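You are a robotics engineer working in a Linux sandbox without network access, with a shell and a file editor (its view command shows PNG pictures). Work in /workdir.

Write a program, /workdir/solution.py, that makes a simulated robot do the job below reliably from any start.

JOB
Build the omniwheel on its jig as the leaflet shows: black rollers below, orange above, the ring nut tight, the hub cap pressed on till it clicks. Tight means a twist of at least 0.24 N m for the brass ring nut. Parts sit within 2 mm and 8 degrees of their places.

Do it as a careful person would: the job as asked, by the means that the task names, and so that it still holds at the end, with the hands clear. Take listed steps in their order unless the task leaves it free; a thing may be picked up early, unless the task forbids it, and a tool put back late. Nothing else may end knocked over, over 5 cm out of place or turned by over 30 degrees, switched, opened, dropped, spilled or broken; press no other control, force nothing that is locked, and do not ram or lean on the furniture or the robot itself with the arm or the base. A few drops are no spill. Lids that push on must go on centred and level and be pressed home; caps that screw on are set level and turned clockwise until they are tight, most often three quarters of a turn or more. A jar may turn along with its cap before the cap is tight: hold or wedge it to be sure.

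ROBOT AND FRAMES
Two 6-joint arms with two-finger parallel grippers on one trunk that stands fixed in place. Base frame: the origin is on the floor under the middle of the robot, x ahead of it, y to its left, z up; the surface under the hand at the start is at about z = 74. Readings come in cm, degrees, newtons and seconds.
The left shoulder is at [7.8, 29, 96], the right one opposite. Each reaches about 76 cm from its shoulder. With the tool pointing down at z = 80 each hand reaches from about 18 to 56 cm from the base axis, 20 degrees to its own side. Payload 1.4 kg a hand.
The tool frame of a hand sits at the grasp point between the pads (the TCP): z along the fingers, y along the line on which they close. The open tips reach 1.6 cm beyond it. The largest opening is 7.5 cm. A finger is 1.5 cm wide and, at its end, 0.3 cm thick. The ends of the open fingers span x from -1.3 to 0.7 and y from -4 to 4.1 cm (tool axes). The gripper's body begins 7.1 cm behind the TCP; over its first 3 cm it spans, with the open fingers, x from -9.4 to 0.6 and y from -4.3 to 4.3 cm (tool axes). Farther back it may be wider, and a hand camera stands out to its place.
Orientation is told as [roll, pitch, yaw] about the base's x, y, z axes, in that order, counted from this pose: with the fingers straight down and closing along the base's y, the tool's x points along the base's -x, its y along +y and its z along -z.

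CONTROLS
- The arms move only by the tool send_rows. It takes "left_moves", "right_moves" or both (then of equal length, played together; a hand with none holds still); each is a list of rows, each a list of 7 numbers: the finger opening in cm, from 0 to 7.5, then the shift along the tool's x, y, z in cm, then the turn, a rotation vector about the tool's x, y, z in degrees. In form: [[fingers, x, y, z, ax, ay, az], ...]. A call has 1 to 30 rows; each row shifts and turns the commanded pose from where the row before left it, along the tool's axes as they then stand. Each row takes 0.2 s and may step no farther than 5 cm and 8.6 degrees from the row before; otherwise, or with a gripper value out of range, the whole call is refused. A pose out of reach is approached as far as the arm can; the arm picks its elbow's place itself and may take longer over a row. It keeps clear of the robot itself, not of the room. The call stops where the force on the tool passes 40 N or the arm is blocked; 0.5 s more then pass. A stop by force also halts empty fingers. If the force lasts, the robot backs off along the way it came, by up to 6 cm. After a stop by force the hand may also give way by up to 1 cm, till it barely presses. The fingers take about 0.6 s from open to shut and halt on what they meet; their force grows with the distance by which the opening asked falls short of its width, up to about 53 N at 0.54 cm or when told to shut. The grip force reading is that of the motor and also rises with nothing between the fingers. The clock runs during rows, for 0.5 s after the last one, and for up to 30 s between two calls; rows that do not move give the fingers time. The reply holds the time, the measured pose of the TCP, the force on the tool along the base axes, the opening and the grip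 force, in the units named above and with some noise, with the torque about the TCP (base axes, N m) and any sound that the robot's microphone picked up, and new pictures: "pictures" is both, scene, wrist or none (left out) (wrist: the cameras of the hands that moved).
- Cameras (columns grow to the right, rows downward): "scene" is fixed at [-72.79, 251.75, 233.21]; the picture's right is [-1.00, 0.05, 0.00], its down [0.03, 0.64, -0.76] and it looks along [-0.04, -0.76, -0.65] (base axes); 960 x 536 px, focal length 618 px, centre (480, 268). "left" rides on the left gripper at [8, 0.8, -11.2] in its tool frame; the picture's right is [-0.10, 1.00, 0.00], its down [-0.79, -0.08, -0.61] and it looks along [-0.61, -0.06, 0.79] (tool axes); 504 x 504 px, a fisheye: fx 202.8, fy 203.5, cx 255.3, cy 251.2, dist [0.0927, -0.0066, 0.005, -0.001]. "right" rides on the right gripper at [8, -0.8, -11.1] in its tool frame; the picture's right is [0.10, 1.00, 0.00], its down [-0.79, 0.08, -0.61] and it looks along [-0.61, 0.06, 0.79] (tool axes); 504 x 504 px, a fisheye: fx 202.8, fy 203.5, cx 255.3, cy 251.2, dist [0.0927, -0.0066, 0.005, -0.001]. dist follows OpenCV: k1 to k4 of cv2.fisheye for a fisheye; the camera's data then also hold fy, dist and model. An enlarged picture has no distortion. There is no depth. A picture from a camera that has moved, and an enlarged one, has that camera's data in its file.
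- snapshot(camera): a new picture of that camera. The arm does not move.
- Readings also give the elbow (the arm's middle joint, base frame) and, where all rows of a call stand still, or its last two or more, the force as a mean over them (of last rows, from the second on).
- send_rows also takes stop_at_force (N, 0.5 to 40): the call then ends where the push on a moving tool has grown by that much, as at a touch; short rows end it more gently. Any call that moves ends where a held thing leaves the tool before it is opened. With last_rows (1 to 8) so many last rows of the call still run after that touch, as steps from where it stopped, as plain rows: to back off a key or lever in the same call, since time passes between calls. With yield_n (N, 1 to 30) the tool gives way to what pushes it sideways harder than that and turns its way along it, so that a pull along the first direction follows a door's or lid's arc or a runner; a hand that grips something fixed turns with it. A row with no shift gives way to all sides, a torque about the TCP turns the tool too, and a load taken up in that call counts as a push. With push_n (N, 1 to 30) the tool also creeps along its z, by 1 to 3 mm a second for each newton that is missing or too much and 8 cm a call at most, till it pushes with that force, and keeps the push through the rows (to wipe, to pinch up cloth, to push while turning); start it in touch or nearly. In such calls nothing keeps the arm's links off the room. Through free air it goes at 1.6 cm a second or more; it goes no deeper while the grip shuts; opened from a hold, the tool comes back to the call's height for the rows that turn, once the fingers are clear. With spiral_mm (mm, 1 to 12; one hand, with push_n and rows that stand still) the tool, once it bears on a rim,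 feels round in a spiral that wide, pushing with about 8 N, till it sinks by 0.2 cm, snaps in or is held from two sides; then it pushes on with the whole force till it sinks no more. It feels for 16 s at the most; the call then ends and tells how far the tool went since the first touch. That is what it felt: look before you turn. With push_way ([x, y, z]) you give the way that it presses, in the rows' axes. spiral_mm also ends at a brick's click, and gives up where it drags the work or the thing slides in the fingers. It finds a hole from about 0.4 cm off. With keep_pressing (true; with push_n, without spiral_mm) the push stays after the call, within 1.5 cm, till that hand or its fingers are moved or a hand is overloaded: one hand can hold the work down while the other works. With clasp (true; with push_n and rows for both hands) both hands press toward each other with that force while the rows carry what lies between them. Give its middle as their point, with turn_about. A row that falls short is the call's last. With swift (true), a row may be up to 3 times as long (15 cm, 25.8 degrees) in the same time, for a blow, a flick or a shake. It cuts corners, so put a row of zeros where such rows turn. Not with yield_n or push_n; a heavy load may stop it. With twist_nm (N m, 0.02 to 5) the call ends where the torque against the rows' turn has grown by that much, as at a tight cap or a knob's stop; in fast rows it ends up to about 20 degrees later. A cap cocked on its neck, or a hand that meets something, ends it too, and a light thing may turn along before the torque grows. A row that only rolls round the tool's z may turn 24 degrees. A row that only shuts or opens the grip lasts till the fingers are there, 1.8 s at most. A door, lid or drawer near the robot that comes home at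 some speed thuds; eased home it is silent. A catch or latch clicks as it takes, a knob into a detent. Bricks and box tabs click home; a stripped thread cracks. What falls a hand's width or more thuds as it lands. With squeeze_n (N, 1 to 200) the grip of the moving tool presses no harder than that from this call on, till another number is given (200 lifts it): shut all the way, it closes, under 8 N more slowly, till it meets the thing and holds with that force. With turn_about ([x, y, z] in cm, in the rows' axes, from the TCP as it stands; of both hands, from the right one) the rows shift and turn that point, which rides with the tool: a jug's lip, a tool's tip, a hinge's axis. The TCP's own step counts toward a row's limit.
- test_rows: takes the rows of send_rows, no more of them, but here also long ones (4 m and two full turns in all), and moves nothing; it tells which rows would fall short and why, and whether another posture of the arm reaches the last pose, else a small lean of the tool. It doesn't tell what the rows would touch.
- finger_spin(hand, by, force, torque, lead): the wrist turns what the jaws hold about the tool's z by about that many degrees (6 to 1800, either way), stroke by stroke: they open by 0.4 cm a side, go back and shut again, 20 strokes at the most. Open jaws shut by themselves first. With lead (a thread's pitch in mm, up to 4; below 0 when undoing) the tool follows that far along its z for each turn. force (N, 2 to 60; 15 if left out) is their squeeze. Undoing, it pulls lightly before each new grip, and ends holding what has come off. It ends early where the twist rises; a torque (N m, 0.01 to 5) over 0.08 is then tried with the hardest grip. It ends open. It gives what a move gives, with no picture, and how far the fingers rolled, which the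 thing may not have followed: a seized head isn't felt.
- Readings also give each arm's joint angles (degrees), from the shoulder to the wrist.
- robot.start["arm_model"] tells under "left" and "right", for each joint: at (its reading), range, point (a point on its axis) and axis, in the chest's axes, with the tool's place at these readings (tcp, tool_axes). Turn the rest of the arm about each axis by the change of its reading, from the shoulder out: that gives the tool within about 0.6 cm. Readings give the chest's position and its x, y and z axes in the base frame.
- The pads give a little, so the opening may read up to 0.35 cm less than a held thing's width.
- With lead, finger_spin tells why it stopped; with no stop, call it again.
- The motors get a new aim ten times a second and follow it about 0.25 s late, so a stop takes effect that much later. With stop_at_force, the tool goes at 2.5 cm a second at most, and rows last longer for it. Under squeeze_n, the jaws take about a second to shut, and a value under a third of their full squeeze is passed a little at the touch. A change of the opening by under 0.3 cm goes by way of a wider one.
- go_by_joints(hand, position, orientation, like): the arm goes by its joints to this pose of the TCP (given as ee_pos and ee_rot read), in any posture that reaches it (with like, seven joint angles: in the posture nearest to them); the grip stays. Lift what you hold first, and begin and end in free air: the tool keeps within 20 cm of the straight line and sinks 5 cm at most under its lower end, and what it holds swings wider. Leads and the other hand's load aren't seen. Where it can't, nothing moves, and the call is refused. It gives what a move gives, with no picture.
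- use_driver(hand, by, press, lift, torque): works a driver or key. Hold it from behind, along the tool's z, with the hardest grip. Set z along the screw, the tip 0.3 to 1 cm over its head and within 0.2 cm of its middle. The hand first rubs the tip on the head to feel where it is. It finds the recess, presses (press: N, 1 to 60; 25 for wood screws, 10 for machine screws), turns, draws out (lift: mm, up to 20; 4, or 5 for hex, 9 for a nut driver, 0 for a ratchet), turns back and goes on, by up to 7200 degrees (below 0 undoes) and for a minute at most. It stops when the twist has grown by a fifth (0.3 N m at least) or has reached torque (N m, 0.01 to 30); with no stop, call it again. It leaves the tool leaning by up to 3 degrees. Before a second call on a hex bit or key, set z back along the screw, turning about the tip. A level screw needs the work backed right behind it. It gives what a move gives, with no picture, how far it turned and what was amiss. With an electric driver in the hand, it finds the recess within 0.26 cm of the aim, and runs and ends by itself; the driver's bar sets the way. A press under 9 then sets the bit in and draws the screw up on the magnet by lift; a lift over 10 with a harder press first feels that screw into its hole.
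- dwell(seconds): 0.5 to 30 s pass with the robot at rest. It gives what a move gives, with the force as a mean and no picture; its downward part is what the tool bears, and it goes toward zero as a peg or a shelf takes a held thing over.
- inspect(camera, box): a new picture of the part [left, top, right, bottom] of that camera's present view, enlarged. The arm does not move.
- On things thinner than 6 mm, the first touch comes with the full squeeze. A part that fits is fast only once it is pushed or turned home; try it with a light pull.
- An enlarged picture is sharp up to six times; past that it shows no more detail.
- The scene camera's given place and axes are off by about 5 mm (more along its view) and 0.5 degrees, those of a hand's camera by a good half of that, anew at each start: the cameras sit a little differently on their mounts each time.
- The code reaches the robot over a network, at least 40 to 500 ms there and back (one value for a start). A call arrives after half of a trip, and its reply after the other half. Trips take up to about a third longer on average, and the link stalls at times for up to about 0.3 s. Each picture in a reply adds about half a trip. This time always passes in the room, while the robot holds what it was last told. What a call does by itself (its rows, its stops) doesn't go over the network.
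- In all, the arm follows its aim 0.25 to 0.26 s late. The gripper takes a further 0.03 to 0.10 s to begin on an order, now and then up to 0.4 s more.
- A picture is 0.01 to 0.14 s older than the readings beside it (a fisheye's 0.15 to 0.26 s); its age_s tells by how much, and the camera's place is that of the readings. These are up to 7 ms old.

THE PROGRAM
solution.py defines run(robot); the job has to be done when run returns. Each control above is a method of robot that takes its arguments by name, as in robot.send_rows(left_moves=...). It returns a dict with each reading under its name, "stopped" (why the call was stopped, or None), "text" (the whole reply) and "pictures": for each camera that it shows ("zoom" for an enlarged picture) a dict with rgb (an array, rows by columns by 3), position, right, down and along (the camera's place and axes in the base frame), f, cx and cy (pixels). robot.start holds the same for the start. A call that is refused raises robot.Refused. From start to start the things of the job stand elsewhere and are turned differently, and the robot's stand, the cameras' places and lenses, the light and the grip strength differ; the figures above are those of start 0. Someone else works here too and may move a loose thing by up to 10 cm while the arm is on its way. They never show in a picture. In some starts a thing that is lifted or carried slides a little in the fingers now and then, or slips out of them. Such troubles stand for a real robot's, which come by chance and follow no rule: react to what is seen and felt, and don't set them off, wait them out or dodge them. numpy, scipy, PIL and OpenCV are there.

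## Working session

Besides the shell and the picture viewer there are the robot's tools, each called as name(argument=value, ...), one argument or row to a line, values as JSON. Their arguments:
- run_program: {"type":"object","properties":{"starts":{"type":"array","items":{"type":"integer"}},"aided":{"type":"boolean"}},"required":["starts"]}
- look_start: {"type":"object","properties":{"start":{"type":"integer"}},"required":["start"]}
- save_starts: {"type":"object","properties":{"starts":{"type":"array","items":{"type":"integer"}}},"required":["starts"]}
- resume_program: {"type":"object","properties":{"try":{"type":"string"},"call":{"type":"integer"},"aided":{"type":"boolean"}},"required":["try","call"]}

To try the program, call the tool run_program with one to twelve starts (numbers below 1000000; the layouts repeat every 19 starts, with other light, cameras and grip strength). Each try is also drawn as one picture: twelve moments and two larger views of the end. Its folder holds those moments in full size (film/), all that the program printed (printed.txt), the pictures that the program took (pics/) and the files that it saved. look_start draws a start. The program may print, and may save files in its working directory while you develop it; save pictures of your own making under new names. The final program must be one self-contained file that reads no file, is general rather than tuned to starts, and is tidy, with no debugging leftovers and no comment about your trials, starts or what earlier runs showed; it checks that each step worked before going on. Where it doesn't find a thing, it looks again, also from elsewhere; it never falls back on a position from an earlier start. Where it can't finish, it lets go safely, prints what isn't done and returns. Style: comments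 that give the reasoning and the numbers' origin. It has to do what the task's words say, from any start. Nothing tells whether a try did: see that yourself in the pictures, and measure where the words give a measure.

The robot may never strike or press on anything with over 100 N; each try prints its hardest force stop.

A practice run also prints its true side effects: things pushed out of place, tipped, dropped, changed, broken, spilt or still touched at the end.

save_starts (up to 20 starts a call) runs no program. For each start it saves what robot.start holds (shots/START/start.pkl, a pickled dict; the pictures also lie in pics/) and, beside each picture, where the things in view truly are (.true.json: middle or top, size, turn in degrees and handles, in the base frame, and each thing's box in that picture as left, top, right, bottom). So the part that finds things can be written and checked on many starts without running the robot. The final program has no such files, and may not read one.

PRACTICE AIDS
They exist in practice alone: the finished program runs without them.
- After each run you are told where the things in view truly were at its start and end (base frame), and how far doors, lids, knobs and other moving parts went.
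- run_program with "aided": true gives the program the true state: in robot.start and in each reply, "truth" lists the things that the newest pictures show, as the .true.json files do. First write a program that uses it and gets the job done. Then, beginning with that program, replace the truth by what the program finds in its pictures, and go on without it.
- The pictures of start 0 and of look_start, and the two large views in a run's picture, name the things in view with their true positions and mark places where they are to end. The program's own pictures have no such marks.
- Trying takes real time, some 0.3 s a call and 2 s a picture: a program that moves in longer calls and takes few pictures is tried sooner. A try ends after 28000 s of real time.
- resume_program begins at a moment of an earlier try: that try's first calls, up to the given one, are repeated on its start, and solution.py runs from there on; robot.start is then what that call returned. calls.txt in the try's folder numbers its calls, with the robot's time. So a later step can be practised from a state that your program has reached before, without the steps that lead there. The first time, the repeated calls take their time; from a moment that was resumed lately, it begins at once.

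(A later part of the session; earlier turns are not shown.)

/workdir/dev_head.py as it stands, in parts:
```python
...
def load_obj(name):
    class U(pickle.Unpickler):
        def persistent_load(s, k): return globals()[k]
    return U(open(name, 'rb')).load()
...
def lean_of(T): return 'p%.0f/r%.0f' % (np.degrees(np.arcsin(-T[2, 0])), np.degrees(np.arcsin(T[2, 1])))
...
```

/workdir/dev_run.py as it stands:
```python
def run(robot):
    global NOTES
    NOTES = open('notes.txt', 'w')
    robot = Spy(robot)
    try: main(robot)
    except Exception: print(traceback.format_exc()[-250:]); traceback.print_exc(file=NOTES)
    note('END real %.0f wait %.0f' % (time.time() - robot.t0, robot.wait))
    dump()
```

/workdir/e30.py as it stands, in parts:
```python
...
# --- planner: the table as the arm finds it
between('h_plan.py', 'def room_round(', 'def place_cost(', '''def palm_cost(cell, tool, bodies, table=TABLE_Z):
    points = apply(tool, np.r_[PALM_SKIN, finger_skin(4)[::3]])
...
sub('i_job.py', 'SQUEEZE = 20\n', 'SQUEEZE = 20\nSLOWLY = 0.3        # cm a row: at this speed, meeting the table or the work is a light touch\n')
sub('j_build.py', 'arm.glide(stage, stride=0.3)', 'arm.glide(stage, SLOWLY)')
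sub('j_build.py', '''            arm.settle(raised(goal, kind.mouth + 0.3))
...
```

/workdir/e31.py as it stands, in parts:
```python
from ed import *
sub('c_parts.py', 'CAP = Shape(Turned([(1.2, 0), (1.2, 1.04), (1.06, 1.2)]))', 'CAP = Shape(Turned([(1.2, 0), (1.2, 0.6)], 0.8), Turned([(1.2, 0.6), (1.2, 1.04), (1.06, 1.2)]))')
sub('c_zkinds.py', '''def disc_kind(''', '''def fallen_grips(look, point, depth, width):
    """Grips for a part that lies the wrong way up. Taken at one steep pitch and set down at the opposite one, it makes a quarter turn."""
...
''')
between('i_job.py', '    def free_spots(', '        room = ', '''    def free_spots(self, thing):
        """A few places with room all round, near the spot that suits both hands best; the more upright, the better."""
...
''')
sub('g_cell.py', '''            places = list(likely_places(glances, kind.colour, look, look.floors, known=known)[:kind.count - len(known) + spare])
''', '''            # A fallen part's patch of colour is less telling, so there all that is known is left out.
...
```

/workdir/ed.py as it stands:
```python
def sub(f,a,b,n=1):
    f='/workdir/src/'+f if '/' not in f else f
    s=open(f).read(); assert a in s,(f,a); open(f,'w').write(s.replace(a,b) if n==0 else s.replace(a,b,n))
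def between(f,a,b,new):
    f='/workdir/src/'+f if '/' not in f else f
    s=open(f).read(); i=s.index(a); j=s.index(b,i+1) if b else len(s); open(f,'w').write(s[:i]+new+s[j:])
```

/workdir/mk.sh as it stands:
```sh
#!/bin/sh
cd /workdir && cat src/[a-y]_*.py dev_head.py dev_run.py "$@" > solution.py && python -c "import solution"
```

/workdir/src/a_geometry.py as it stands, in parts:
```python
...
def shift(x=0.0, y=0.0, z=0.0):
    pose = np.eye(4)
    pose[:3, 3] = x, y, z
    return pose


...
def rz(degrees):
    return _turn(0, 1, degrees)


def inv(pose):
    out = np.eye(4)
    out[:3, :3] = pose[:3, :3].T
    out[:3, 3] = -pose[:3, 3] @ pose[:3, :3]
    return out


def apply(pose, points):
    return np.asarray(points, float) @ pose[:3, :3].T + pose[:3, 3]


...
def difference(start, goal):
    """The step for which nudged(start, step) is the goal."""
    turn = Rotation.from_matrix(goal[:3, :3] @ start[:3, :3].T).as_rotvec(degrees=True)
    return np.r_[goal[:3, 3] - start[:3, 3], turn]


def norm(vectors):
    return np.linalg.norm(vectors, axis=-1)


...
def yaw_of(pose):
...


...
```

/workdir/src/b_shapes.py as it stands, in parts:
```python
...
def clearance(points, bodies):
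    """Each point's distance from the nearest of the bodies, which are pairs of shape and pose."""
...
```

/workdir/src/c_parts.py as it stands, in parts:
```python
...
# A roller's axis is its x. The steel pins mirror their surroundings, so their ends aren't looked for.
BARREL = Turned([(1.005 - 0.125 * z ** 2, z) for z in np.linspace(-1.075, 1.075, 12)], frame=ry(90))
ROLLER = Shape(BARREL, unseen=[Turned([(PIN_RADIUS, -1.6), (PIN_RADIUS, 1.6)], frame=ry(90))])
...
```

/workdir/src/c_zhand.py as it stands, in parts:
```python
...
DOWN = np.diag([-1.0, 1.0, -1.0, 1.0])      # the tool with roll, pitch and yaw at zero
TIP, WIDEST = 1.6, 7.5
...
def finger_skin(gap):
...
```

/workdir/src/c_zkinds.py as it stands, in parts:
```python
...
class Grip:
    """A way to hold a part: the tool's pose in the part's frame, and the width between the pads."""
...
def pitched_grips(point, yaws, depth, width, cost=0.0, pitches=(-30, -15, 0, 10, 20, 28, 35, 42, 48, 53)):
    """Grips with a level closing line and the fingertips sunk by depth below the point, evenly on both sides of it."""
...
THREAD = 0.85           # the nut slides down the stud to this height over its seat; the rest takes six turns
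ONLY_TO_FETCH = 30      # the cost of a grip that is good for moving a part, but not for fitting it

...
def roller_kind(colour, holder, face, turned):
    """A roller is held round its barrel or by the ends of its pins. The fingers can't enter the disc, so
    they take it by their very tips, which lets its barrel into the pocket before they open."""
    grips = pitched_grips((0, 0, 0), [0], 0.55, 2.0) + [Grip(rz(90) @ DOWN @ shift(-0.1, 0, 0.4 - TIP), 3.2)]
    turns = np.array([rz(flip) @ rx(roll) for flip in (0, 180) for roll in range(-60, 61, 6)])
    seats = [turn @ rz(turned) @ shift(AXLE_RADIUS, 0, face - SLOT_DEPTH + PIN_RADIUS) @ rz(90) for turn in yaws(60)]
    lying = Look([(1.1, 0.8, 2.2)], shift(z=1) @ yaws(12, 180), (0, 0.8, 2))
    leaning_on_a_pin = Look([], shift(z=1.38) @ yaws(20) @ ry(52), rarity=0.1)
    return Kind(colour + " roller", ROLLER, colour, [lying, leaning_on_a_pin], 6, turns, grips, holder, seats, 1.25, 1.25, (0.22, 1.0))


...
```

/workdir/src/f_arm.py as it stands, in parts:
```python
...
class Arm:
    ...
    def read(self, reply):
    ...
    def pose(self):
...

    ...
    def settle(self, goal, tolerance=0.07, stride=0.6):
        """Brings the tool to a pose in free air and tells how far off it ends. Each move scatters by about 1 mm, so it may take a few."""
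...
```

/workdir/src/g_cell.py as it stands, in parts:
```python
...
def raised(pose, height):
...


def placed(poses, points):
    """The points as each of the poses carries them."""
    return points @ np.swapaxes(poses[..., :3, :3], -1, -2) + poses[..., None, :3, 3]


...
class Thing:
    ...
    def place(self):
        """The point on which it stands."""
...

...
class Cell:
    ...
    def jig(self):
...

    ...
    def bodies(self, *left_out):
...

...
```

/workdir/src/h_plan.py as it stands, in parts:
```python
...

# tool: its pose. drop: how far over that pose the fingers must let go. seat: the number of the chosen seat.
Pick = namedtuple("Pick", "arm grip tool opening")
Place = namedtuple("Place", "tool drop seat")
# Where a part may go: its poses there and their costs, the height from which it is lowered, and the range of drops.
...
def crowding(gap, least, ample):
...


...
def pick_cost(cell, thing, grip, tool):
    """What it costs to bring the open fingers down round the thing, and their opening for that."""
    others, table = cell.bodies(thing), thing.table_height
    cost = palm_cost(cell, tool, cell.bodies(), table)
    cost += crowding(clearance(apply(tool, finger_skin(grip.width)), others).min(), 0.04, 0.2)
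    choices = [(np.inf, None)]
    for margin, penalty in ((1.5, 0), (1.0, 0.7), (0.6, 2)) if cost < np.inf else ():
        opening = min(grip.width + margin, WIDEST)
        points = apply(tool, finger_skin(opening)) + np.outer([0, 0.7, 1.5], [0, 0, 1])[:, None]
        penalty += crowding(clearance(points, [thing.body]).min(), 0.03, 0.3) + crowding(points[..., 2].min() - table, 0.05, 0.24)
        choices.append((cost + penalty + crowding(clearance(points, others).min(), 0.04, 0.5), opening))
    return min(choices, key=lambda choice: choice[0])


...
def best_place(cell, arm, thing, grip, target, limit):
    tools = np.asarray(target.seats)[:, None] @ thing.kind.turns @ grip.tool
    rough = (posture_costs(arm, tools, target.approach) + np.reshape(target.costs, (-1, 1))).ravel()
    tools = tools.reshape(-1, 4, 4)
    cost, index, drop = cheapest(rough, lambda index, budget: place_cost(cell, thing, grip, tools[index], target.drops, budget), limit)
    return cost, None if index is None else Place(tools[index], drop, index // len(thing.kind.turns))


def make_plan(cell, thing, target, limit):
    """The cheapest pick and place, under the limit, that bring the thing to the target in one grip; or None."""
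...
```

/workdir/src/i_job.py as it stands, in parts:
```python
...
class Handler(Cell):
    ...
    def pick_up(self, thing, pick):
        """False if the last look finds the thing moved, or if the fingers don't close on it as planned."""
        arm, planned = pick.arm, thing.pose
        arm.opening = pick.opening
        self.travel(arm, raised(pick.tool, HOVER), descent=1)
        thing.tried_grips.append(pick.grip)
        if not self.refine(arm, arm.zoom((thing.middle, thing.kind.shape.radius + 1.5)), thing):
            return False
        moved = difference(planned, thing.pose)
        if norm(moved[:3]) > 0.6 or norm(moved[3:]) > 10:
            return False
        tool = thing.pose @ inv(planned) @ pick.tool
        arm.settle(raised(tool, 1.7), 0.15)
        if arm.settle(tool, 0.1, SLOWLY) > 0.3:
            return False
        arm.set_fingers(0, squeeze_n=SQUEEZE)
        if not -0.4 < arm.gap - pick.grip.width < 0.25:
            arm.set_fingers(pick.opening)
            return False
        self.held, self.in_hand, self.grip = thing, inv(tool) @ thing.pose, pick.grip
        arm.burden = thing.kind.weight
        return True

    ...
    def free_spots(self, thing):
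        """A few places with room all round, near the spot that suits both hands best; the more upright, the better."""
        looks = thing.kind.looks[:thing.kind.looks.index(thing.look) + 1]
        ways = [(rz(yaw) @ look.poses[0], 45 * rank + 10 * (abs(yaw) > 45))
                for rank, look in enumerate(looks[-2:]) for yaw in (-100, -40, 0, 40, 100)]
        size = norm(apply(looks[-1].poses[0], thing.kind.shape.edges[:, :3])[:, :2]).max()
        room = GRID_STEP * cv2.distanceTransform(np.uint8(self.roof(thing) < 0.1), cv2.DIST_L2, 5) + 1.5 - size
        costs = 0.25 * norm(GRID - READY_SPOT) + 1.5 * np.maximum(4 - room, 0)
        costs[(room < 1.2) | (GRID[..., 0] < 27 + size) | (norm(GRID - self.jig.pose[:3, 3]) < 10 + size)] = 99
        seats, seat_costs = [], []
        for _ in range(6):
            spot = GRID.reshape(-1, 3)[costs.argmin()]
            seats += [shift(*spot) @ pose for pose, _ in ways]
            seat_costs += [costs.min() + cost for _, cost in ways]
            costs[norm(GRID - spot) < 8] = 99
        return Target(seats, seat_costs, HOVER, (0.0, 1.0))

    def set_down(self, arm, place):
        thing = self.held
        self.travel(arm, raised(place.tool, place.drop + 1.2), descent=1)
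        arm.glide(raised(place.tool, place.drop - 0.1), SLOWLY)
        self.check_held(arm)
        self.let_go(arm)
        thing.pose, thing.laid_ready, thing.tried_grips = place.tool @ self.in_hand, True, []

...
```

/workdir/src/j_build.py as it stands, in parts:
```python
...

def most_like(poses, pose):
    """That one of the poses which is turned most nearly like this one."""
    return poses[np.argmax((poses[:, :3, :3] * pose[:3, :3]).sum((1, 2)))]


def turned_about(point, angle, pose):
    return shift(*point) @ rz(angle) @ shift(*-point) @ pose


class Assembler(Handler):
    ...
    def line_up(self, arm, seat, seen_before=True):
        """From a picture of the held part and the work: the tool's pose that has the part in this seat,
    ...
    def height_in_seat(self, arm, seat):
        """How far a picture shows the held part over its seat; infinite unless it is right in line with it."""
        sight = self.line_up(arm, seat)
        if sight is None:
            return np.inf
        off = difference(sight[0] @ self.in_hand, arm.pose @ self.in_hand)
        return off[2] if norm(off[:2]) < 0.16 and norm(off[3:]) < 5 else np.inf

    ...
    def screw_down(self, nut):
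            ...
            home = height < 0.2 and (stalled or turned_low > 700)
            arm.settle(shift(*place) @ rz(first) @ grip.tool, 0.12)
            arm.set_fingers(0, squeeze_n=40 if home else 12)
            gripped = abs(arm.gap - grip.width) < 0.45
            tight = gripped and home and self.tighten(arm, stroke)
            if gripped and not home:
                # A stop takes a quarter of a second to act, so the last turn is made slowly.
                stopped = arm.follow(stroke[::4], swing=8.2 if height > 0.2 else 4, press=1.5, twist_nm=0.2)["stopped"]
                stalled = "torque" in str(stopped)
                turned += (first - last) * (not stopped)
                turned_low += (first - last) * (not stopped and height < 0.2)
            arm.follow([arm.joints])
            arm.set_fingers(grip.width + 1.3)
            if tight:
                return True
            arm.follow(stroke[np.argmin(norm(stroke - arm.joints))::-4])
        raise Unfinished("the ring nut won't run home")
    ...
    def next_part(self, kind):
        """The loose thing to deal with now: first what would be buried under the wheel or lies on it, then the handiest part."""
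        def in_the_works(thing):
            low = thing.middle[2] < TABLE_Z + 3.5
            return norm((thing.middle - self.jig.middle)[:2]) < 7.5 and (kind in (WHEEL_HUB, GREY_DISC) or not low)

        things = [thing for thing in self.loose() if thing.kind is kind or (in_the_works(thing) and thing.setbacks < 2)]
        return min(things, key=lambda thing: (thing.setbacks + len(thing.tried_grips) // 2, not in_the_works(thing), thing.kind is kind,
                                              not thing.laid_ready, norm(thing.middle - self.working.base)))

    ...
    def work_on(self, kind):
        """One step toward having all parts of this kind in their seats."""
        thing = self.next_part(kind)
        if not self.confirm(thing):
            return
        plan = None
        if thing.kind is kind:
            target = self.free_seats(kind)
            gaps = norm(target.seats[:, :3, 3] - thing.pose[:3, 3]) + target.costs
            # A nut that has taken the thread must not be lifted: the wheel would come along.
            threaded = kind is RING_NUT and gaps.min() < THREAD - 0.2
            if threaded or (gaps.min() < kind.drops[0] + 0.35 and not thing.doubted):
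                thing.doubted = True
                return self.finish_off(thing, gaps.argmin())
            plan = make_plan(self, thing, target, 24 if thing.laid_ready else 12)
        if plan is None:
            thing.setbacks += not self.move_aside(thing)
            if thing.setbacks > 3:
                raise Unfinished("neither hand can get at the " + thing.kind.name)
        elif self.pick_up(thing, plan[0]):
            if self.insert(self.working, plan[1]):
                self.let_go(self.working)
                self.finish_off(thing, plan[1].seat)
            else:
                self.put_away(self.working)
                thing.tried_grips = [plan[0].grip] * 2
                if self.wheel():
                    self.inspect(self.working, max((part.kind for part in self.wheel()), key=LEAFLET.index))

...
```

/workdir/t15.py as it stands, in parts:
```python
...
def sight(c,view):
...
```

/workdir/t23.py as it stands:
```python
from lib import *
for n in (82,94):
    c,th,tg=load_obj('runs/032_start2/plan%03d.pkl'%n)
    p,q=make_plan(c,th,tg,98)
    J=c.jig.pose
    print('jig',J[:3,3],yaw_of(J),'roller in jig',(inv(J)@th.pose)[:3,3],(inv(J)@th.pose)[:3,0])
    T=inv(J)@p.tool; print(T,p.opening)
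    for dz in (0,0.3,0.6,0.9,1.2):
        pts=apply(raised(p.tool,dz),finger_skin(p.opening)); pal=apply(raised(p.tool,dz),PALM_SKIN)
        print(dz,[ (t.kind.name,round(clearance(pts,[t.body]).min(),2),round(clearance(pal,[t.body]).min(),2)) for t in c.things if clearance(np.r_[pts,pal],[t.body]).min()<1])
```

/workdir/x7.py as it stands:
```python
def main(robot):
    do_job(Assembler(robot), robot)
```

```bash
cd /workdir && python - <<'E'
from ed import *
sub('c_parts.py','(1.005 - 0.125 * z ** 2, z) for z in np.linspace(-1.075, 1.075, 12)','(1 - 0.115 * z ** 2, z) for z in np.linspace(-1.05, 1.05, 12)')
sub('c_zkinds.py','''    """A roller is held round its barrel or by the ends of its pins. The fingers can't enter the disc, so
    they take it by their very tips, which lets its barrel into the pocket before they open."""
    grips = pitched_grips((0, 0, 0), [0], 0.55, 2.0) + [Grip(rz(90) @ DOWN @ shift(-0.1, 0, 0.4 - TIP), 3.2)]
''','''    """A roller is held round its barrel or by the ends of its pins. The fingers can't enter the disc, so
    they take it by their very tips, which lets its barrel into the pocket before they open.
    Out of a tight corner it is fetched by one half of the barrel."""
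    grips = pitched_grips((0, 0, 0), [0], 0.55, 2.0) + [Grip(rz(90) @ DOWN @ shift(-0.1, 0, 0.4 - TIP), 3.2)]
    for half in (-0.55, 0.55):
        grips += pitched_grips((half, 0, 0), [0], 0.55, 2.0, EASY_COST, (0, 20, 35, 48))
''')
sub('c_zkinds.py','ONLY_TO_FETCH = 30 ','EASY_COST = 12          # a part that can\'t be picked and fitted for less is first laid ready in a better place\nONLY_TO_FETCH = 30 ')
sub('j_build.py','24 if thing.laid_ready else 12)','EASY_COST * (1 + thing.laid_ready))')
sub('h_plan.py','cost + penalty + crowding(clearance(points, others).min(), 0.04, 0.5), opening))','cost + penalty + crowding(gap, 0.04, 0.5) + 4 * crowding(gap, 0.04, 0.28), opening))')
sub('h_plan.py','''        choices.append((cost + penalty + crowding(gap''','''        gap = clearance(points, others).min()       # the neighbours' places are known to about 2 mm
        choices.append((cost + penalty + crowding(gap''')
sub('h_plan.py','''# tool: its pose. drop: how far over that pose the fingers must let go. seat: the number of the chosen seat.''','''# tool: its pose. drop: how far over that pose the fingers must let go. seat, pose: the number and pose of the chosen seat.''')
sub('h_plan.py','"tool drop seat")','"tool drop seat pose")')
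sub('h_plan.py','''    return cost, None if index is None else Place(tools[index], drop, index // len(thing.kind.turns))''','''    if index is None:
        return cost, None
    seat = index // len(thing.kind.turns)
    return cost, Place(tools[index], drop, seat, target.seats[seat])''')
sub('i_job.py','''        moved = difference(planned, thing.pose)
        if norm(moved[:3]) > 0.6 or''','''        thing.pose = most_like(thing.pose @ thing.kind.turns, planned)
        moved = difference(planned, thing.pose)
        if norm(moved[:3]) > 1.1 or''')
sub('i_job.py','thing, inv(tool) @ thing.pose, pick.grip','thing, inv(pick.grip.tool), pick.grip')
sub('i_job.py','= place.tool @ self.in_hand, True, []','= place.pose, True, []')
s=open('src/j_build.py').read(); i=s.index('def most_like'); j=s.index('def turned_about'); ml=s[i:j]
open('src/j_build.py','w').write(s[:i]+s[j:])
sub('g_cell.py','def placed(',ml+'def placed(')
sub('j_build.py','stalled = "torque" in str(stopped)','stalled = bool(stopped)     # by the twist, or because the fingers have slid off a nut that stands')
sub('j_build.py','''        for _ in range(6):
            arm.settle(raised(sight[0], kind.mouth + 0.3), 0.12)
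            goal, drop = sight = self.line_up(arm, place.seat) or sight
''','''        # Seen end on, a roller's place along its axis may be off by as much as its pocket allows, so later tries vary that.
        for along in (0, 0, -0.1, 0.1, -0.17, 0.17):
            arm.settle(raised(sight[0], kind.mouth + 0.3), 0.12)
            goal, drop = sight = self.line_up(arm, place.seat) or sight
            goal = goal @ shift(*along * (kind.shape is ROLLER) * self.in_hand[:3, 0])
''')
sub('j_build.py','''        off = difference(sight[0] @ self.in_hand, arm.pose @ self.in_hand)
        return off[2] if norm(off[:2]) < 0.16 and norm(off[3:]) < 5 else np.inf''','''        seated = sight[0] @ self.in_hand
        off = difference(seated, arm.pose @ self.in_hand)
        leeway = [0.3, 0.19] if self.held.kind.shape is ROLLER else 0.16
        return off[2] if norm(off[:2] @ rz(yaw_of(seated))[:2, :2] / leeway) < 1 and norm(off[3:]) < 5 else np.inf''')
sub('j_build.py','''        return min(things, key=lambda thing: (thing.setbacks + len(thing.tried_grips) // 2, not in_the_works(thing), thing.kind is kind,
                                              not thing.laid_ready, norm(thing.middle - self.working.base)))''','''        return min(things, key=lambda thing: (thing.setbacks + len(thing.tried_grips) // (6 if in_the_works(thing) else 2),
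                                              not in_the_works(thing), thing.kind is kind, not thing.laid_ready,
                                              norm(thing.middle - self.working.base)))''')
E
grep -n "def yaw_of" -A3 src/a_geometry.py; ./mk.sh x7.py && python t23.py | grep -v '^ \[\|^\[\['
cat > t27.py <<'E'
from lib import *
c,th,tg=load_obj('runs/032_start2/plan082.pkl')
c.things=[t for t in c.things if t is th or not(t.kind.grips and norm(t.middle-c.jig.middle)<9)]
rng=np.random.default_rng(0); out=[]; t0=time.time()
while len(out)<30:
    a,r,y=rng.uniform(0,360),rng.uniform(3.8,4.6),rng.uniform(0,180)
    th.pose=c.jig.pose@rz(a)@shift(r,0,1.8)@rz(y)
    if clearance(apply(th.pose,np.r_[ROLLER.edges[:,:3],[[1.6,0,0],[-1.6,0,0],[0,1,0],[0,-1,0],[.5,.97,0],[-.5,.97,0],[.5,-.97,0],[-.5,-.97,0]]]),[c.jig.body]).min()<-0.01: continue
    pl=make_plan(c,th,tg,98)
    if not pl: out.append('NONE'); continue
    p=pl[0]; pts=apply(p.tool,finger_skin(p.opening))+np.outer([0,.35,.7,1.1,1.5],[0,0,1])[:,None]
    out.append('%.2f/%.1f/%d'%(clearance(pts,c.bodies(th)).min(),p.opening-p.grip.width,p.grip.cost))
print(*out,time.time()-t0)
E
python t27.py
```

```text
81:def yaw_of(pose):
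82-    return np.degrees(np.arctan2(pose[1, 0], pose[0, 0]))
83-
84-
jig [48.05  4.67 74.  ] -0.7214290099338571 roller in jig [-0.83  4.18  1.83] [-0.69  0.72  0.  ]
0 [('jig', np.float64(0.38), np.float64(1.5)), ('orange roller', np.float64(0.77), np.float64(1.5))]
0.3 [('jig', np.float64(0.48), np.float64(1.5)), ('orange roller', np.float64(0.75), np.float64(1.5))]
0.6 [('jig', np.float64(0.48), np.float64(1.5)), ('orange roller', np.float64(0.77), np.float64(1.5))]
0.9 [('jig', np.float64(0.53), np.float64(1.5)), ('orange roller', np.float64(0.81), np.float64(1.5))]
1.2 [('jig', np.float64(0.53), np.float64(1.5)), ('orange roller', np.float64(0.89), np.float64(1.5))]
jig [48.05  4.67 74.  ] -0.7214290099338571 roller in jig [-0.93  4.27  1.92] [-0.69  0.72  0.01]
0 [('jig', np.float64(0.21), np.float64(1.5)), ('orange roller', np.float64(0.31), np.float64(1.5))]
0.3 [('jig', np.float64(0.21), np.float64(1.5)), ('orange roller', np.float64(0.25), np.float64(1.5))]
0.6 [('jig', np.float64(0.25), np.float64(1.5)), ('orange roller', np.float64(0.19), np.float64(1.5))]
0.9 [('jig', np.float64(0.25), np.float64(1.5)), ('orange roller', np.float64(0.19), np.float64(1.5))]
1.2 [('jig', np.float64(0.43), np.float64(1.5)), ('orange roller', np.float64(0.23), np.float64(1.5))]
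0.32/1.5/0 0.47/1.5/0 0.43/1.5/0 0.53/1.5/0 0.53/1.5/0 0.26/1.5/0 0.19/1.5/0 0.43/1.5/0 0.25/1.5/0 0.37/1.5/0 0.29/1.5/0 0.12/0.6/0 0.43/1.5/0 0.40/1.5/0 0.53/1.5/0 0.55/1.5/0 0.11/0.6/12 0.35/1.5/12 0.25/0.6/12 0.43/1.5/0 0.43/1.5/0 0.45/1.5/0 0.09/0.6/12 0.23/0.6/12 0.50/1.5/0 0.44/1.5/0 0.47/1.5/0 0.07/0.6/12 0.38/1.5/0 0.47/1.5/0 16.274171829223633
```

```bash
cd /workdir && python - <<'E'
from ed import *
sub('c_zkinds.py','(-0.55, 0.55)','(-0.8, 0.8)')
sub('./t27.py',"out.append('%.2f/%.1f/%d'%(clearance(pts,c.bodies(th)).min(),p.opening-p.grip.width,p.grip.cost))","g=clearance(pts,c.bodies(th)); out.append('%.2f/%.1f/%d'%(g.min(),p.opening-p.grip.width,p.grip.cost)+(' [a%.0f r%.1f y%.0f %s %s]'%(a,r,y,lean_of(p.tool),apply(inv(c.jig.pose),pts.reshape(-1,3)[g.argmin()])) if g.min()<0.2 else ''))")
E
python t27.py
```

```text
0.32/1.5/0 0.47/1.5/0 0.43/1.5/0 0.53/1.5/0 0.53/1.5/0 0.26/1.5/0 0.19/1.5/0 [a260 r4.2 y56 p-0/r0 [-2.11 -2.12  3.  ]] 0.43/1.5/0 0.25/1.5/0 0.37/1.5/0 0.29/1.5/0 0.12/0.6/0 [a30 r4.5 y142 p10/r-12 [3.42 3.75 0.92]] 0.43/1.5/0 0.40/1.5/0 0.53/1.5/0 0.55/1.5/0 0.18/0.6/12 [a342 r4.2 y136 p20/r-6 [ 2.3  -1.91  2.92]] 0.48/1.5/12 0.27/1.5/12 0.43/1.5/0 0.43/1.5/0 0.45/1.5/0 0.25/0.6/12 0.29/1.5/12 0.50/1.5/0 0.44/1.5/0 0.47/1.5/0 0.11/0.6/12 [a291 r4.2 y52 p20/r12 [ 1.43 -5.4   0.91]] 0.38/1.5/0 0.47/1.5/0 12.650737762451172
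```

```bash
cd /workdir && ./mk.sh x7.py && cp -r src old/src_033 && df -h . | tail -1
```

```text
/dev/vda        252G  6.5G   75G   9% /
```

run_program(
  starts=[2,7,9,10,11,12,14,16,17,18],
  aided=true,
)

```text
start 2: the program ran to its end; ended at 1310 s after 726 calls; force stops 0; side effects: none; picture: runs/033_start2/film.png
truly, at the start (base frame, cm): wheel hub middle [57.5, 32.5, 78.2], turned 17.0 degrees; grey lower disc middle [72.9, 36.1, 74.6], turned -141.0 degrees; white middle disc middle [61.1, 18.4, 75.1], turned 6.0 degrees; blue top disc middle [35.6, 0.4, 75.3], turned 39.0 degrees; black barrel roller middle [32.0, 11.0, 75.0], turned -56.0 degrees; black barrel roller middle [52.1, 7.3, 75.8], turned -111.0 degrees; black barrel roller middle [36.2, 27.6, 75.0], turned -134.0 degrees; black barrel roller middle [59.2, 4.8, 75.0], turned 26.0 degrees; black barrel roller middle [67.2, -1.3, 75.0], turned 144.0 degrees; black barrel roller middle [30.6, 21.4, 75.0], turned 136.0 degrees; orange barrel roller middle [56.6, -20.1, 75.0], turned 110.0 degrees; orange barrel roller middle [57.0, -3.3, 75.0], turned -61.0 degrees; orange barrel roller middle [39.4, -22.5, 75.0], turned 125.0 degrees; orange barrel roller middle [50.9, -12.7, 75.8], turned -8.0 degrees; orange barrel roller middle [47.2, 9.1, 75.8], turned 134.0 degrees; orange barrel roller middle [25.3, -7.8, 75.0], turned -128.0 degrees
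truly, at the end (base frame, cm): wheel hub middle [48.0, 5.0, 80.6], turned 30.0 degrees; grey lower disc middle [48.0, 5.0, 77.7], turned -151.0 degrees; white middle disc middle [48.0, 5.0, 79.5], turned -32.0 degrees; blue top disc middle [48.0, 5.0, 81.8], turned 28.0 degrees; black barrel roller middle [47.8, 1.0, 78.2], turned 179.0 degrees; black barrel roller middle [44.4, 3.1, 78.2], turned 119.0 degrees; black barrel roller middle [51.5, 6.8, 78.2], turned -61.0 degrees; black barrel roller middle [51.4, 2.9, 78.2], turned -121.0 degrees; black barrel roller middle [44.5, 7.0, 78.2], turned 59.0 degrees; orange barrel roller middle [51.9, 4.8, 80.4], turned 88.0 degrees; orange barrel roller middle [50.1, 8.4, 80.4], turned -32.0 degrees; orange barrel roller middle [46.1, 8.5, 80.4], turned -152.0 degrees; orange barrel roller middle [49.8, 1.4, 80.4], turned 27.0 degrees; orange barrel roller middle [43.9, 5.1, 80.4], turned 88.0 degrees; orange barrel roller middle [45.8, 1.6, 80.4], turned 148.0 degrees; brass ring nut middle [48.0, 5.0, 83.5], turned 159.0 degrees
The omniwheel is built: all parts sit, the ring nut is tight and the hub cap is on.

start 7: the program ran to its end; ended at 1451 s after 861 calls; force stops 0; side effects: none; picture: runs/033_start7/film.png
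truly, at the start (base frame, cm): wheel hub middle [38.5, 22.1, 78.2], turned 79.0 degrees; grey lower disc middle [74.8, 28.8, 74.6], turned 168.0 degrees; white middle disc middle [61.5, 16.5, 75.1], turned -90.0 degrees; blue top disc middle [65.9, -9.1, 75.3], turned 103.0 degrees; black barrel roller middle [55.9, 25.8, 75.0], turned 136.0 degrees; black barrel roller middle [63.0, 1.3, 75.0], turned -29.0 degrees; black barrel roller middle [36.7, 29.5, 75.0], turned 41.0 degrees; black barrel roller middle [61.5, 27.3, 75.0], turned 161.0 degrees; black barrel roller middle [63.8, 5.9, 75.0], turned 16.0 degrees; black barrel roller middle [41.1, -4.4, 75.0], turned 1.0 degrees; orange barrel roller middle [51.4, -34.7, 75.0], turned 163.0 degrees; orange barrel roller middle [33.7, -8.2, 75.0], turned 161.0 degrees; orange barrel roller middle [53.1, 12.0, 75.0], turned -26.0 degrees; orange barrel roller middle [43.7, 13.0, 75.0], turned -174.0 degrees; orange barrel roller middle [36.8, 9.8, 75.0], turned 136.0 degrees; orange barrel roller middle [56.9, -20.7, 75.0], turned 44.0 degrees
truly, at the end (base frame, cm): wheel hub middle [48.0, 5.0, 80.6], turned 88.0 degrees; grey lower disc middle [48.0, 5.0, 77.7], turned 86.0 degrees; white middle disc middle [48.0, 5.0, 79.5], turned -95.0 degrees; blue top disc middle [48.0, 5.0, 81.8], turned 145.0 degrees; black barrel roller middle [44.4, 3.2, 78.2], turned 115.0 degrees; black barrel roller middle [44.7, 7.2, 78.2], turned 56.0 degrees; black barrel roller middle [47.7, 1.0, 78.2], turned -4.0 degrees; orange barrel roller middle [49.7, 1.4, 80.4], turned -155.0 degrees; orange barrel roller middle [45.7, 1.7, 80.4], turned 145.0 degrees; orange barrel roller middle [52.0, 4.6, 80.4], turned -95.0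 degrees; orange barrel roller middle [46.3, 8.6, 80.4], turned -155.0 degrees; orange barrel roller middle [44.0, 5.3, 80.4], turned 85.0 degrees; orange barrel roller middle [50.3, 8.2, 80.4], turned 145.0 degrees; brass ring nut middle [48.0, 5.0, 83.5], turned -166.0 degrees; red hub cap middle [57.1, 1.3, 74.6], turned 149.0 degrees; orange ball middle [49.0, 39.0, 76.5], turned -90.0 degrees
Stopped: the hub cap won't go in
Not fitted: hub cap

start 9: the program ran to its end; ended at 1373 s after 759 calls; force stops 0; side effects: none; picture: runs/033_start9/film.png
truly, at the start (base frame, cm): wheel hub middle [37.7, 11.8, 78.2], turned -112.0 degrees; grey lower disc middle [66.5, 34.3, 74.6], turned 90.0 degrees; white middle disc middle [58.7, 22.6, 75.1], turned 3.0 degrees; blue top disc middle [59.5, 2.8, 75.3], turned -113.0 degrees; black barrel roller middle [68.4, 26.2, 75.0], turned 49.0 degrees; black barrel roller middle [61.8, 13.3, 75.0], turned -73.0 degrees; black barrel roller middle [57.5, 38.0, 75.0], turned -137.0 degrees; black barrel roller middle [69.5, 5.9, 75.0], turned 142.0 degrees; black barrel roller middle [35.2, 3.5, 75.0], turned -157.0 degrees; black barrel roller middle [28.7, 24.5, 75.0], turned 104.0 degrees; orange barrel roller middle [31.9, 13.2, 75.0], turned 81.0 degrees; orange barrel roller middle [51.5, -22.7, 75.0], turned -145.0 degrees; orange barrel roller middle [74.1, -17.4, 75.0], turned 132.0 degrees; orange barrel roller middle [70.6, 17.5, 75.0], turned 79.0 degrees; orange barrel roller middle [62.1, -9.0, 75.0], turned 120.0 degrees; orange barrel roller middle [37.9, -2.7, 75.0], turned -154.0 degrees
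truly, at the end (base frame, cm): grey lower disc middle [48.0, 10.0, 77.7], turned 87.0 degrees; white middle disc middle [48.0, 10.0, 79.5], turned -93.0 degrees; blue top disc middle [48.0, 10.0, 81.8], turned -93.0 degrees; black barrel roller middle [51.3, 7.8, 78.2], turned 57.0 degrees; black barrel roller middle [44.4, 8.2, 78.2], turned -63.0 degrees; black barrel roller middle [51.5, 11.8, 78.2], turned 117.0 degrees; black barrel roller middle [47.8, 6.0, 78.2], turned 177.0 degrees; black barrel roller middle [44.7, 12.2, 78.2], turned -123.0 degrees; orange barrel roller middle [46.3, 13.6, 80.4], turned -154.0 degrees; orange barrel roller middle [45.8, 6.7, 80.4], turned 147.0 degrees; orange barrel roller middle [52.0, 9.7, 80.4], turned -94.0 degrees; orange barrel roller middle [50.3, 13.3, 80.4], turned 146.0 degrees; orange barrel roller middle [49.8, 6.4, 80.4], turned 26.0 degrees; orange barrel roller middle [44.0, 10.2, 80.4], turned -94.0 degrees; brass ring nut middle [48.0, 10.0, 83.5], turned -46.0 degrees; red hub cap middle [48.0, 10.0, 84.9], turned -167.0 degrees
The omniwheel is built: all parts sit, the ring nut is tight and the hub cap is on.

start 10: the program ran to its end; ended at 1463 s after 662 calls; force stops 0; side effects: none; picture: runs/033_start10/film.png
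truly, at the start (base frame, cm): wheel hub middle [55.7, -22.5, 78.2], turned 12.0 degrees; grey lower disc middle [60.3, 22.2, 74.6], turned -75.0 degrees; white middle disc middle [28.6, 3.2, 75.1], turned 77.0 degrees; blue top disc middle [66.8, -0.4, 75.3], turned -118.0 degrees; black barrel roller middle [37.1, 19.4, 75.0], turned 61.0 degrees; black barrel roller middle [71.2, 21.6, 75.0], turned -32.0 degrees; black barrel roller middle [36.5, 24.7, 75.0], turned 99.0 degrees; black barrel roller middle [41.1, 31.2, 75.0], turned 32.0 degrees; black barrel roller middle [59.6, 5.6, 75.0], turned 106.0 degrees; black barrel roller middle [71.5, 33.9, 75.0], turned 158.0 degrees; orange barrel roller middle [38.2, 6.8, 75.0], turned -65.0 degrees; orange barrel roller middle [31.1, -11.2, 75.0], turned -62.0 degrees; orange barrel roller middle [59.8, -16.9, 75.0], turned 70.0 degrees; orange barrel roller middle [60.0, 10.0, 75.0], turned -85.0 degrees; orange barrel roller middle [36.2, 12.7, 75.0], turned 91.0 degrees; orange barrel roller middle [58.7, -11.9, 75.0], turned -26.0 degrees
truly, at the end (base frame, cm): wheel hub middle [48.0, 10.0, 80.6], turned 88.0 degrees; grey lower disc middle [48.0, 10.0, 77.7], turned -92.0 degrees; white middle disc middle [48.0, 10.0, 79.5], turned 88.0 degrees; blue top disc middle [48.0, 10.0, 81.8], turned -92.0 degrees; black barrel roller middle [47.8, 6.0, 78.2], turned -2.0 degrees; black barrel roller middle [51.5, 11.9, 78.2], turned -62.0 degrees; black barrel roller middle [44.6, 12.1, 78.2], turned -122.0 degrees; black barrel roller middle [44.5, 8.1, 78.2], turned 118.0 degrees; black barrel roller middle [51.4, 7.9, 78.2], turned -122.0 degrees; orange barrel roller middle [44.1, 10.1, 80.4], turned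 -92.0 degrees; orange barrel roller middle [45.9, 6.6, 80.4], turned 148.0 degrees; orange barrel roller middle [49.9, 6.5, 80.4], turned 28.0 degrees; orange barrel roller middle [50.1, 13.4, 80.4], turned -32.0 degrees; orange barrel roller middle [46.1, 13.5, 80.4], turned -152.0 degrees; orange barrel roller middle [52.0, 9.8, 80.4], turned 88.0 degrees; brass ring nut middle [48.0, 10.0, 83.5], turned -116.0 degrees
The omniwheel is built: all parts sit, the ring nut is tight and the hub cap is on.

start 11: the program ran to its end; ended at 745 s after 450 calls; force stops 0; side effects: none; picture: runs/033_start11/film.png
truly, at the start (base frame, cm): wheel hub middle [39.2, 18.3, 78.2], turned 170.0 degrees; grey lower disc middle [64.6, 34.4, 74.6], turned -86.0 degrees; white middle disc middle [60.3, 19.3, 75.1], turned -86.0 degrees; blue top disc middle [58.7, -3.7, 75.3], turned -179.0 degrees; black barrel roller middle [55.7, 37.8, 75.0], turned -110.0 degrees; black barrel roller middle [70.1, 11.4, 75.0], turned -47.0 degrees; black barrel roller middle [47.0, 14.0, 75.8], turned 28.0 degrees; black barrel roller middle [39.0, 41.5, 75.0], turned 88.0 degrees; black barrel roller middle [56.0, 31.2, 75.0], turned -139.0 degrees; black barrel roller middle [64.5, 9.0, 75.0], turned -100.0 degrees; orange barrel roller middle [68.7, -3.0, 75.0], turned 41.0 degrees; orange barrel roller middle [37.7, -10.6, 75.0], turned 159.0 degrees; orange barrel roller middle [62.0, -27.8, 75.0], turned 173.0 degrees; orange barrel roller middle [55.4, -21.9, 75.0], turned 102.0 degrees; orange barrel roller middle [58.3, 8.9, 75.0], turned -133.0 degrees; orange barrel roller middle [60.1, -12.9, 75.0], turned -90.0 degrees
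truly, at the end (base frame, cm): wheel hub middle [48.0, 10.0, 80.6], turned -149.0 degrees; grey lower disc middle [48.0, 10.0, 77.7], turned -87.0 degrees; white middle disc middle [60.3, 19.3, 75.1], turned -86.0 degrees; blue top disc middle [58.7, -3.7, 75.3], turned -179.0 degrees; black barrel roller middle [47.8, 14.0, 78.2], turned -177.0 degrees; black barrel roller middle [48.2, 6.0, 78.2], turned -177.0 degrees; black barrel roller middle [44.4, 11.7, 78.2], turned 63.0 degrees; black barrel roller middle [44.6, 7.8, 78.2], turned 123.0 degrees; black barrel roller middle [51.5, 8.2, 78.2], turned -117.0 degrees; orange barrel roller middle [68.7, -3.0, 75.0], turned 41.0 degrees; orange barrel roller middle [37.7, -10.6, 75.0], turned 159.0 degrees; orange barrel roller middle [62.0, -27.8, 75.0], turned 173.0 degrees; orange barrel roller middle [55.4, -21.9, 75.0], turned 102.0 degrees; orange barrel roller middle [37.2, -0.5, 75.0], turned 139.0 degrees; orange barrel roller middle [60.1, -12.9, 75.0], turned -90.0 degrees; brass ring nut middle [49.9, -25.1, 74.4], turned 95.0 degrees
Stopped: a black roller is nowhere to be seen
Not fitted: black roller, white disc, orange roller, blue disc, ring nut, hub cap

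start 12: the program ran to its end; ended at 1490 s after 791 calls; force stops 0; side effects: none; picture: runs/033_start12/film.png
truly, at the start (base frame, cm): wheel hub middle [37.5, 15.1, 78.2], turned -14.0 degrees; grey lower disc middle [71.2, 33.6, 74.6], turned 165.0 degrees; white middle disc middle [67.4, 16.8, 75.1], turned -87.0 degrees; blue top disc middle [71.3, -4.0, 75.3], turned 151.0 degrees; black barrel roller middle [45.9, 7.8, 75.0], turned 157.0 degrees; black barrel roller middle [51.7, -4.5, 75.0], turned 39.0 degrees; black barrel roller middle [69.1, 7.4, 75.0], turned -35.0 degrees; black barrel roller middle [43.4, 14.8, 75.0], turned -89.0 degrees; black barrel roller middle [59.5, -3.1, 75.0], turned -162.0 degrees; black barrel roller middle [40.5, 23.1, 75.0], turned 40.0 degrees; orange barrel roller middle [65.6, -20.6, 75.0], turned -80.0 degrees; orange barrel roller middle [44.1, -15.3, 75.0], turned -68.0 degrees; orange barrel roller middle [47.9, -32.0, 75.0], turned 12.0 degrees; orange barrel roller middle [56.7, -30.6, 75.0], turned 54.0 degrees; orange barrel roller middle [38.5, -18.8, 75.0], turned -99.0 degrees; brass ring nut middle [35.6, -9.8, 74.4], turned -122.0 degrees
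truly, at the end (base frame, cm): grey lower disc middle [53.0, 5.0, 77.7], turned 148.0 degrees; white middle disc middle [53.0, 5.0, 79.5], turned -92.0 degrees; blue top disc middle [53.0, 5.0, 81.8], turned -152.0 degrees; black barrel roller middle [49.5, 3.1, 78.2], turned 118.0 degrees; black barrel roller middle [49.6, 7.0, 78.2], turned 58.0 degrees; black barrel roller middle [56.5, 6.8, 78.2], turned -62.0 degrees; black barrel roller middle [56.3, 2.8, 78.2], turned -122.0 degrees; black barrel roller middle [52.8, 1.0, 78.2], turned -2.0 degrees; orange barrel roller middle [49.0, 5.0, 80.4], turned -92.0 degrees; orange barrel roller middle [57.0, 4.8, 80.4], turned 88.0 degrees; orange barrel roller middle [51.1, 8.5, 80.4], turned 28.0 degrees; orange barrel roller middle [54.8, 1.4, 80.4], turned 28.0 degrees; orange barrel roller middle [55.1, 8.4, 80.4], turned -32.0 degrees; orange barrel roller middle [50.8, 1.6, 80.4], turned 148.0 degrees; brass ring nut middle [53.0, 5.0, 83.5], turned -146.0 degrees; red hub cap middle [53.0, 5.0, 84.9], turned 104.0 degrees
The omniwheel is built: all parts sit, the ring nut is tight and the hub cap is on.

start 14: the program ran to its end; ended at 1495 s after 857 calls; force stops 0; side effects: none; picture: runs/033_start14/film.png
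truly, at the start (base frame, cm): wheel hub middle [62.7, -23.7, 78.2], turned -18.0 degrees; grey lower disc middle [65.0, 39.6, 74.6], turned 107.0 degrees; white middle disc middle [65.3, 14.1, 75.1], turned -76.0 degrees; blue top disc middle [63.1, -1.8, 75.3], turned -28.0 degrees; black barrel roller middle [47.6, 39.7, 75.0], turned -43.0 degrees; black barrel roller middle [45.1, 31.9, 75.4], turned -73.0 degrees; black barrel roller middle [39.0, 10.8, 75.0], turned 172.0 degrees; black barrel roller middle [55.2, 18.9, 75.0], turned -138.0 degrees; black barrel roller middle [39.3, 19.8, 75.0], turned -55.0 degrees; black barrel roller middle [33.2, 18.0, 75.0], turned -140.0 degrees; orange barrel roller middle [53.2, 2.6, 75.0], turned -14.0 degrees; orange barrel roller middle [34.1, -18.6, 75.0], turned 49.0 degrees; orange barrel roller middle [57.3, -12.1, 75.0], turned -85.0 degrees; orange barrel roller middle [32.9, 11.2, 75.0], turned -115.0 degrees; orange barrel roller middle [33.2, -10.5, 75.0], turned -17.0 degrees; orange barrel roller middle [53.0, -22.4, 75.0], turned 160.0 degrees
truly, at the end (base frame, cm): wheel hub middle [48.0, 10.0, 80.6], turned 31.0 degrees; grey lower disc middle [48.0, 10.0, 77.7], turned 94.0 degrees; white middle disc middle [65.3, 14.1, 75.1], turned -76.0 degrees; blue top disc middle [63.1, -1.8, 75.3], turned -28.0 degrees; black barrel roller middle [51.6, 8.1, 78.2], turned -116.0 degrees; black barrel roller middle [45.1, 31.9, 75.4], turned -73.0 degrees; black barrel roller middle [47.7, 14.0, 78.2], turned -176.0 degrees; black barrel roller middle [48.2, 6.0, 78.2], turned -176.0 degrees; black barrel roller middle [44.7, 7.8, 78.2], turned -56.0 degrees; black barrel roller middle [44.4, 11.7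, 78.2], turned -116.0 degrees; orange barrel roller middle [53.2, 2.6, 75.0], turned -14.0 degrees; orange barrel roller middle [34.1, -18.6, 75.0], turned 49.0 degrees; orange barrel roller middle [57.3, -12.1, 75.0], turned -85.0 degrees; orange barrel roller middle [33.2, -10.5, 75.0], turned -17.0 degrees; orange barrel roller middle [53.0, -22.4, 75.0], turned 160.0 degrees; brass ring nut middle [53.1, -28.1, 74.4], turned -104.0 degrees
Stopped: the black roller won't go in
Not fitted: black roller, white disc, orange roller, blue disc, ring nut, hub cap

start 16: the program ran to its end; ended at 1358 s after 842 calls; force stops 0; side effects: none; picture: runs/033_start16/film.png
truly, at the start (base frame, cm): wheel hub middle [47.1, -7.4, 78.2], turned 74.0 degrees; grey lower disc middle [62.4, 27.6, 74.6], turned 155.0 degrees; white middle disc middle [65.2, 12.9, 75.1], turned -23.0 degrees; blue top disc middle [65.3, -10.2, 75.3], turned 84.0 degrees; black barrel roller middle [55.2, 9.5, 75.0], turned -40.0 degrees; black barrel roller middle [32.6, 2.8, 75.0], turned 25.0 degrees; black barrel roller middle [42.8, 9.8, 75.0], turned -62.0 degrees; black barrel roller middle [36.9, 15.5, 75.0], turned -48.0 degrees; black barrel roller middle [30.9, 23.4, 75.0], turned -125.0 degrees; black barrel roller middle [38.9, 27.3, 75.0], turned -18.0 degrees; orange barrel roller middle [30.1, -9.8, 75.0], turned 108.0 degrees; orange barrel roller middle [65.6, 1.7, 75.0], turned 96.0 degrees; orange barrel roller middle [51.1, -30.9, 75.0], turned -156.0 degrees; orange barrel roller middle [57.3, -12.2, 75.0], turned 94.0 degrees; orange barrel roller middle [43.6, -0.4, 75.8], turned -28.0 degrees; brass ring nut middle [33.1, -9.4, 74.4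], turned -102.0 degrees
truly, at the end (base frame, cm): wheel hub middle [48.0, 0.0, 80.6], turned 88.0 degrees; grey lower disc middle [48.0, 0.0, 77.7], turned 86.0 degrees; white middle disc middle [48.0, 0.0, 79.5], turned -34.0 degrees; blue top disc middle [48.0, 0.0, 81.8], turned 84.0 degrees; black barrel roller middle [51.3, -2.3, 78.2], turned -125.0 degrees; black barrel roller middle [47.7, -4.0, 78.2], turned -4.0 degrees; black barrel roller middle [44.4, -1.7, 78.2], turned -64.0 degrees; black barrel roller middle [44.7, 2.2, 78.2], turned 55.0 degrees; orange barrel roller middle [45.7, -3.3, 80.3], turned 146.0 degrees; orange barrel roller middle [50.3, 3.2, 80.4], turned -34.0 degrees; orange barrel roller middle [49.7, -3.7, 80.4], turned -155.0 degrees; orange barrel roller middle [46.3, 3.6, 80.3], turned 25.0 degrees; orange barrel roller middle [44.0, 0.4, 80.3], turned -94.0 degrees; orange barrel roller middle [52.0, -0.4, 80.4], turned 86.0 degrees; brass ring nut middle [48.0, 0.0, 83.5], turned -179.0 degrees; red hub cap middle [48.0, 0.0, 84.9], turned 142.0 degrees
The omniwheel is built: all parts sit, the ring nut is tight and the hub cap is on.

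start 17: the program ran to its end; ended at 1560 s after 806 calls; force stops 0; side effects: none; picture: runs/033_start17/film.png
truly, at the start (base frame, cm): wheel hub middle [47.6, 7.6, 78.2], turned 174.0 degrees; grey lower disc middle [71.9, 34.3, 74.6], turned 10.0 degrees; white middle disc middle [63.0, 11.0, 75.1], turned -86.0 degrees; blue top disc middle [62.6, -1.9, 75.3], turned -172.0 degrees; black barrel roller middle [30.0, 11.0, 75.0], turned -109.0 degrees; black barrel roller middle [62.6, 21.5, 75.0], turned 130.0 degrees; black barrel roller middle [61.9, 29.0, 75.0], turned 165.0 degrees; black barrel roller middle [37.6, -5.6, 75.0], turned 138.0 degrees; black barrel roller middle [36.3, 5.6, 75.0], turned 162.0 degrees; black barrel roller middle [45.8, -9.6, 75.0], turned 69.0 degrees; orange barrel roller middle [34.4, 0.0, 75.0], turned -43.0 degrees; orange barrel roller middle [53.2, -8.5, 75.0], turned 80.0 degrees; orange barrel roller middle [29.2, -1.7, 75.0], turned -5.0 degrees; orange barrel roller middle [51.2, -30.7, 75.0], turned -130.0 degrees; orange barrel roller middle [43.4, -2.1, 75.8], turned -97.0 degrees; orange barrel roller middle [39.3, -32.5, 75.0], turned -87.0 degrees
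truly, at the end (base frame, cm): wheel hub middle [48.0, 0.0, 80.6], turned 148.0 degrees; grey lower disc middle [48.0, 0.0, 77.7], turned -34.0 degrees; white middle disc middle [48.0, 0.0, 79.5], turned -93.0 degrees; blue top disc middle [48.0, 0.0, 81.8], turned -154.0 degrees; black barrel roller middle [47.7, -4.0, 78.2], turned 176.0 degrees; black barrel roller middle [51.5, 1.7, 78.2], turned 116.0 degrees; black barrel roller middle [51.3, -2.2, 78.2], turned 56.0 degrees; black barrel roller middle [48.2, 4.0, 78.2], turned 176.0 degrees; black barrel roller middle [44.7, 2.2, 78.2], turned 57.0 degrees; black barrel roller middle [44.4, -1.8, 78.2], turned 116.0 degrees; orange barrel roller middle [50.2, 3.3, 80.4], turned -34.0 degrees; orange barrel roller middle [49.8, -3.5, 80.3], turned 27.0 degrees; orange barrel roller middle [46.2, 3.5, 80.4], turned 27.0 degrees; orange barrel roller middle [52.0, -0.2, 80.3], turned -94.0 degrees; orange barrel roller middle [44.0, 0.2, 80.3], turned -93.0 degrees; orange barrel roller middle [45.9, -3.4, 80.3], turned -34.0 degrees
The omniwheel is built: all parts sit, the ring nut is tight and the hub cap is on.

start 18: the program ran to its end; ended at 354 s after 241 calls; force stops 0; side effects: omni black is still touched; picture: runs/033_start18/film.png
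truly, at the start (base frame, cm): wheel hub middle [59.3, -19.1, 78.2], turned 114.0 degrees; grey lower disc middle [72.6, 29.8, 74.6], turned -130.0 degrees; white middle disc middle [67.2, 13.3, 75.1], turned -70.0 degrees; blue top disc middle [64.6, -8.0, 75.3], turned 85.0 degrees; black barrel roller middle [48.3, 24.0, 75.4], turned 82.0 degrees; black barrel roller middle [37.9, -1.4, 75.0], turned -159.0 degrees; black barrel roller middle [53.0, 7.7, 75.0], turned 47.0 degrees; black barrel roller middle [29.9, 3.9, 75.0], turned -45.0 degrees; black barrel roller middle [56.6, 2.4, 75.0], turned -142.0 degrees; black barrel roller middle [38.8, 13.0, 75.0], turned -78.0 degrees; orange barrel roller middle [67.1, -31.2, 75.0], turned 164.0 degrees; orange barrel roller middle [46.8, -9.7, 75.0], turned 155.0 degrees; orange barrel roller middle [35.3, -9.4, 75.0], turned 82.0 degrees; orange barrel roller middle [70.3, -16.8, 75.0], turned -49.0 degrees; orange barrel roller middle [39.8, 4.9, 75.0], turned -69.0 degrees; orange barrel roller middle [39.6, -31.8, 75.0], turned -48.0 degrees
truly, at the end (base frame, cm): wheel hub middle [47.7, 0.4, 80.9], turned 150.0 degrees; grey lower disc middle [48.0, -0.1, 78.2], turned 150.0 degrees; white middle disc middle [67.2, 13.3, 75.1], turned -70.0 degrees; blue top disc middle [64.6, -8.0, 75.3], turned 85.0 degrees; black barrel roller middle [48.0, -3.9, 83.4], turned 0.0 degrees; black barrel roller middle [37.9, -1.4, 75.0], turned -159.0 degrees; black barrel roller middle [53.0, 7.7, 75.0], turned 47.0 degrees; black barrel roller middle [48.1, 3.9, 78.0], turned 0.0 degrees; black barrel roller middle [56.6, 2.4, 75.0], turned -142.0 degrees; black barrel roller middle [44.5, 1.9, 78.0], turned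 -121.0 degrees; orange barrel roller middle [67.1, -31.2, 75.0], turned 164.0 degrees; orange barrel roller middle [46.8, -9.7, 75.0], turned 155.0 degrees; orange barrel roller middle [70.3, -16.8, 75.0], turned -49.0 degrees; orange barrel roller middle [39.8, 4.9, 75.0], turned -69.0 degrees; brass ring nut middle [57.2, -30.6, 74.4], turned -114.0 degrees; red hub cap middle [47.8, -38.6, 74.6], turned -21.0 degrees
Stopped: there is no room to lay the black roller down
Stopped: there is no room to lay the black roller down
Not fitted: black roller, white disc, orange roller, blue disc, ring nut, hub cap
```

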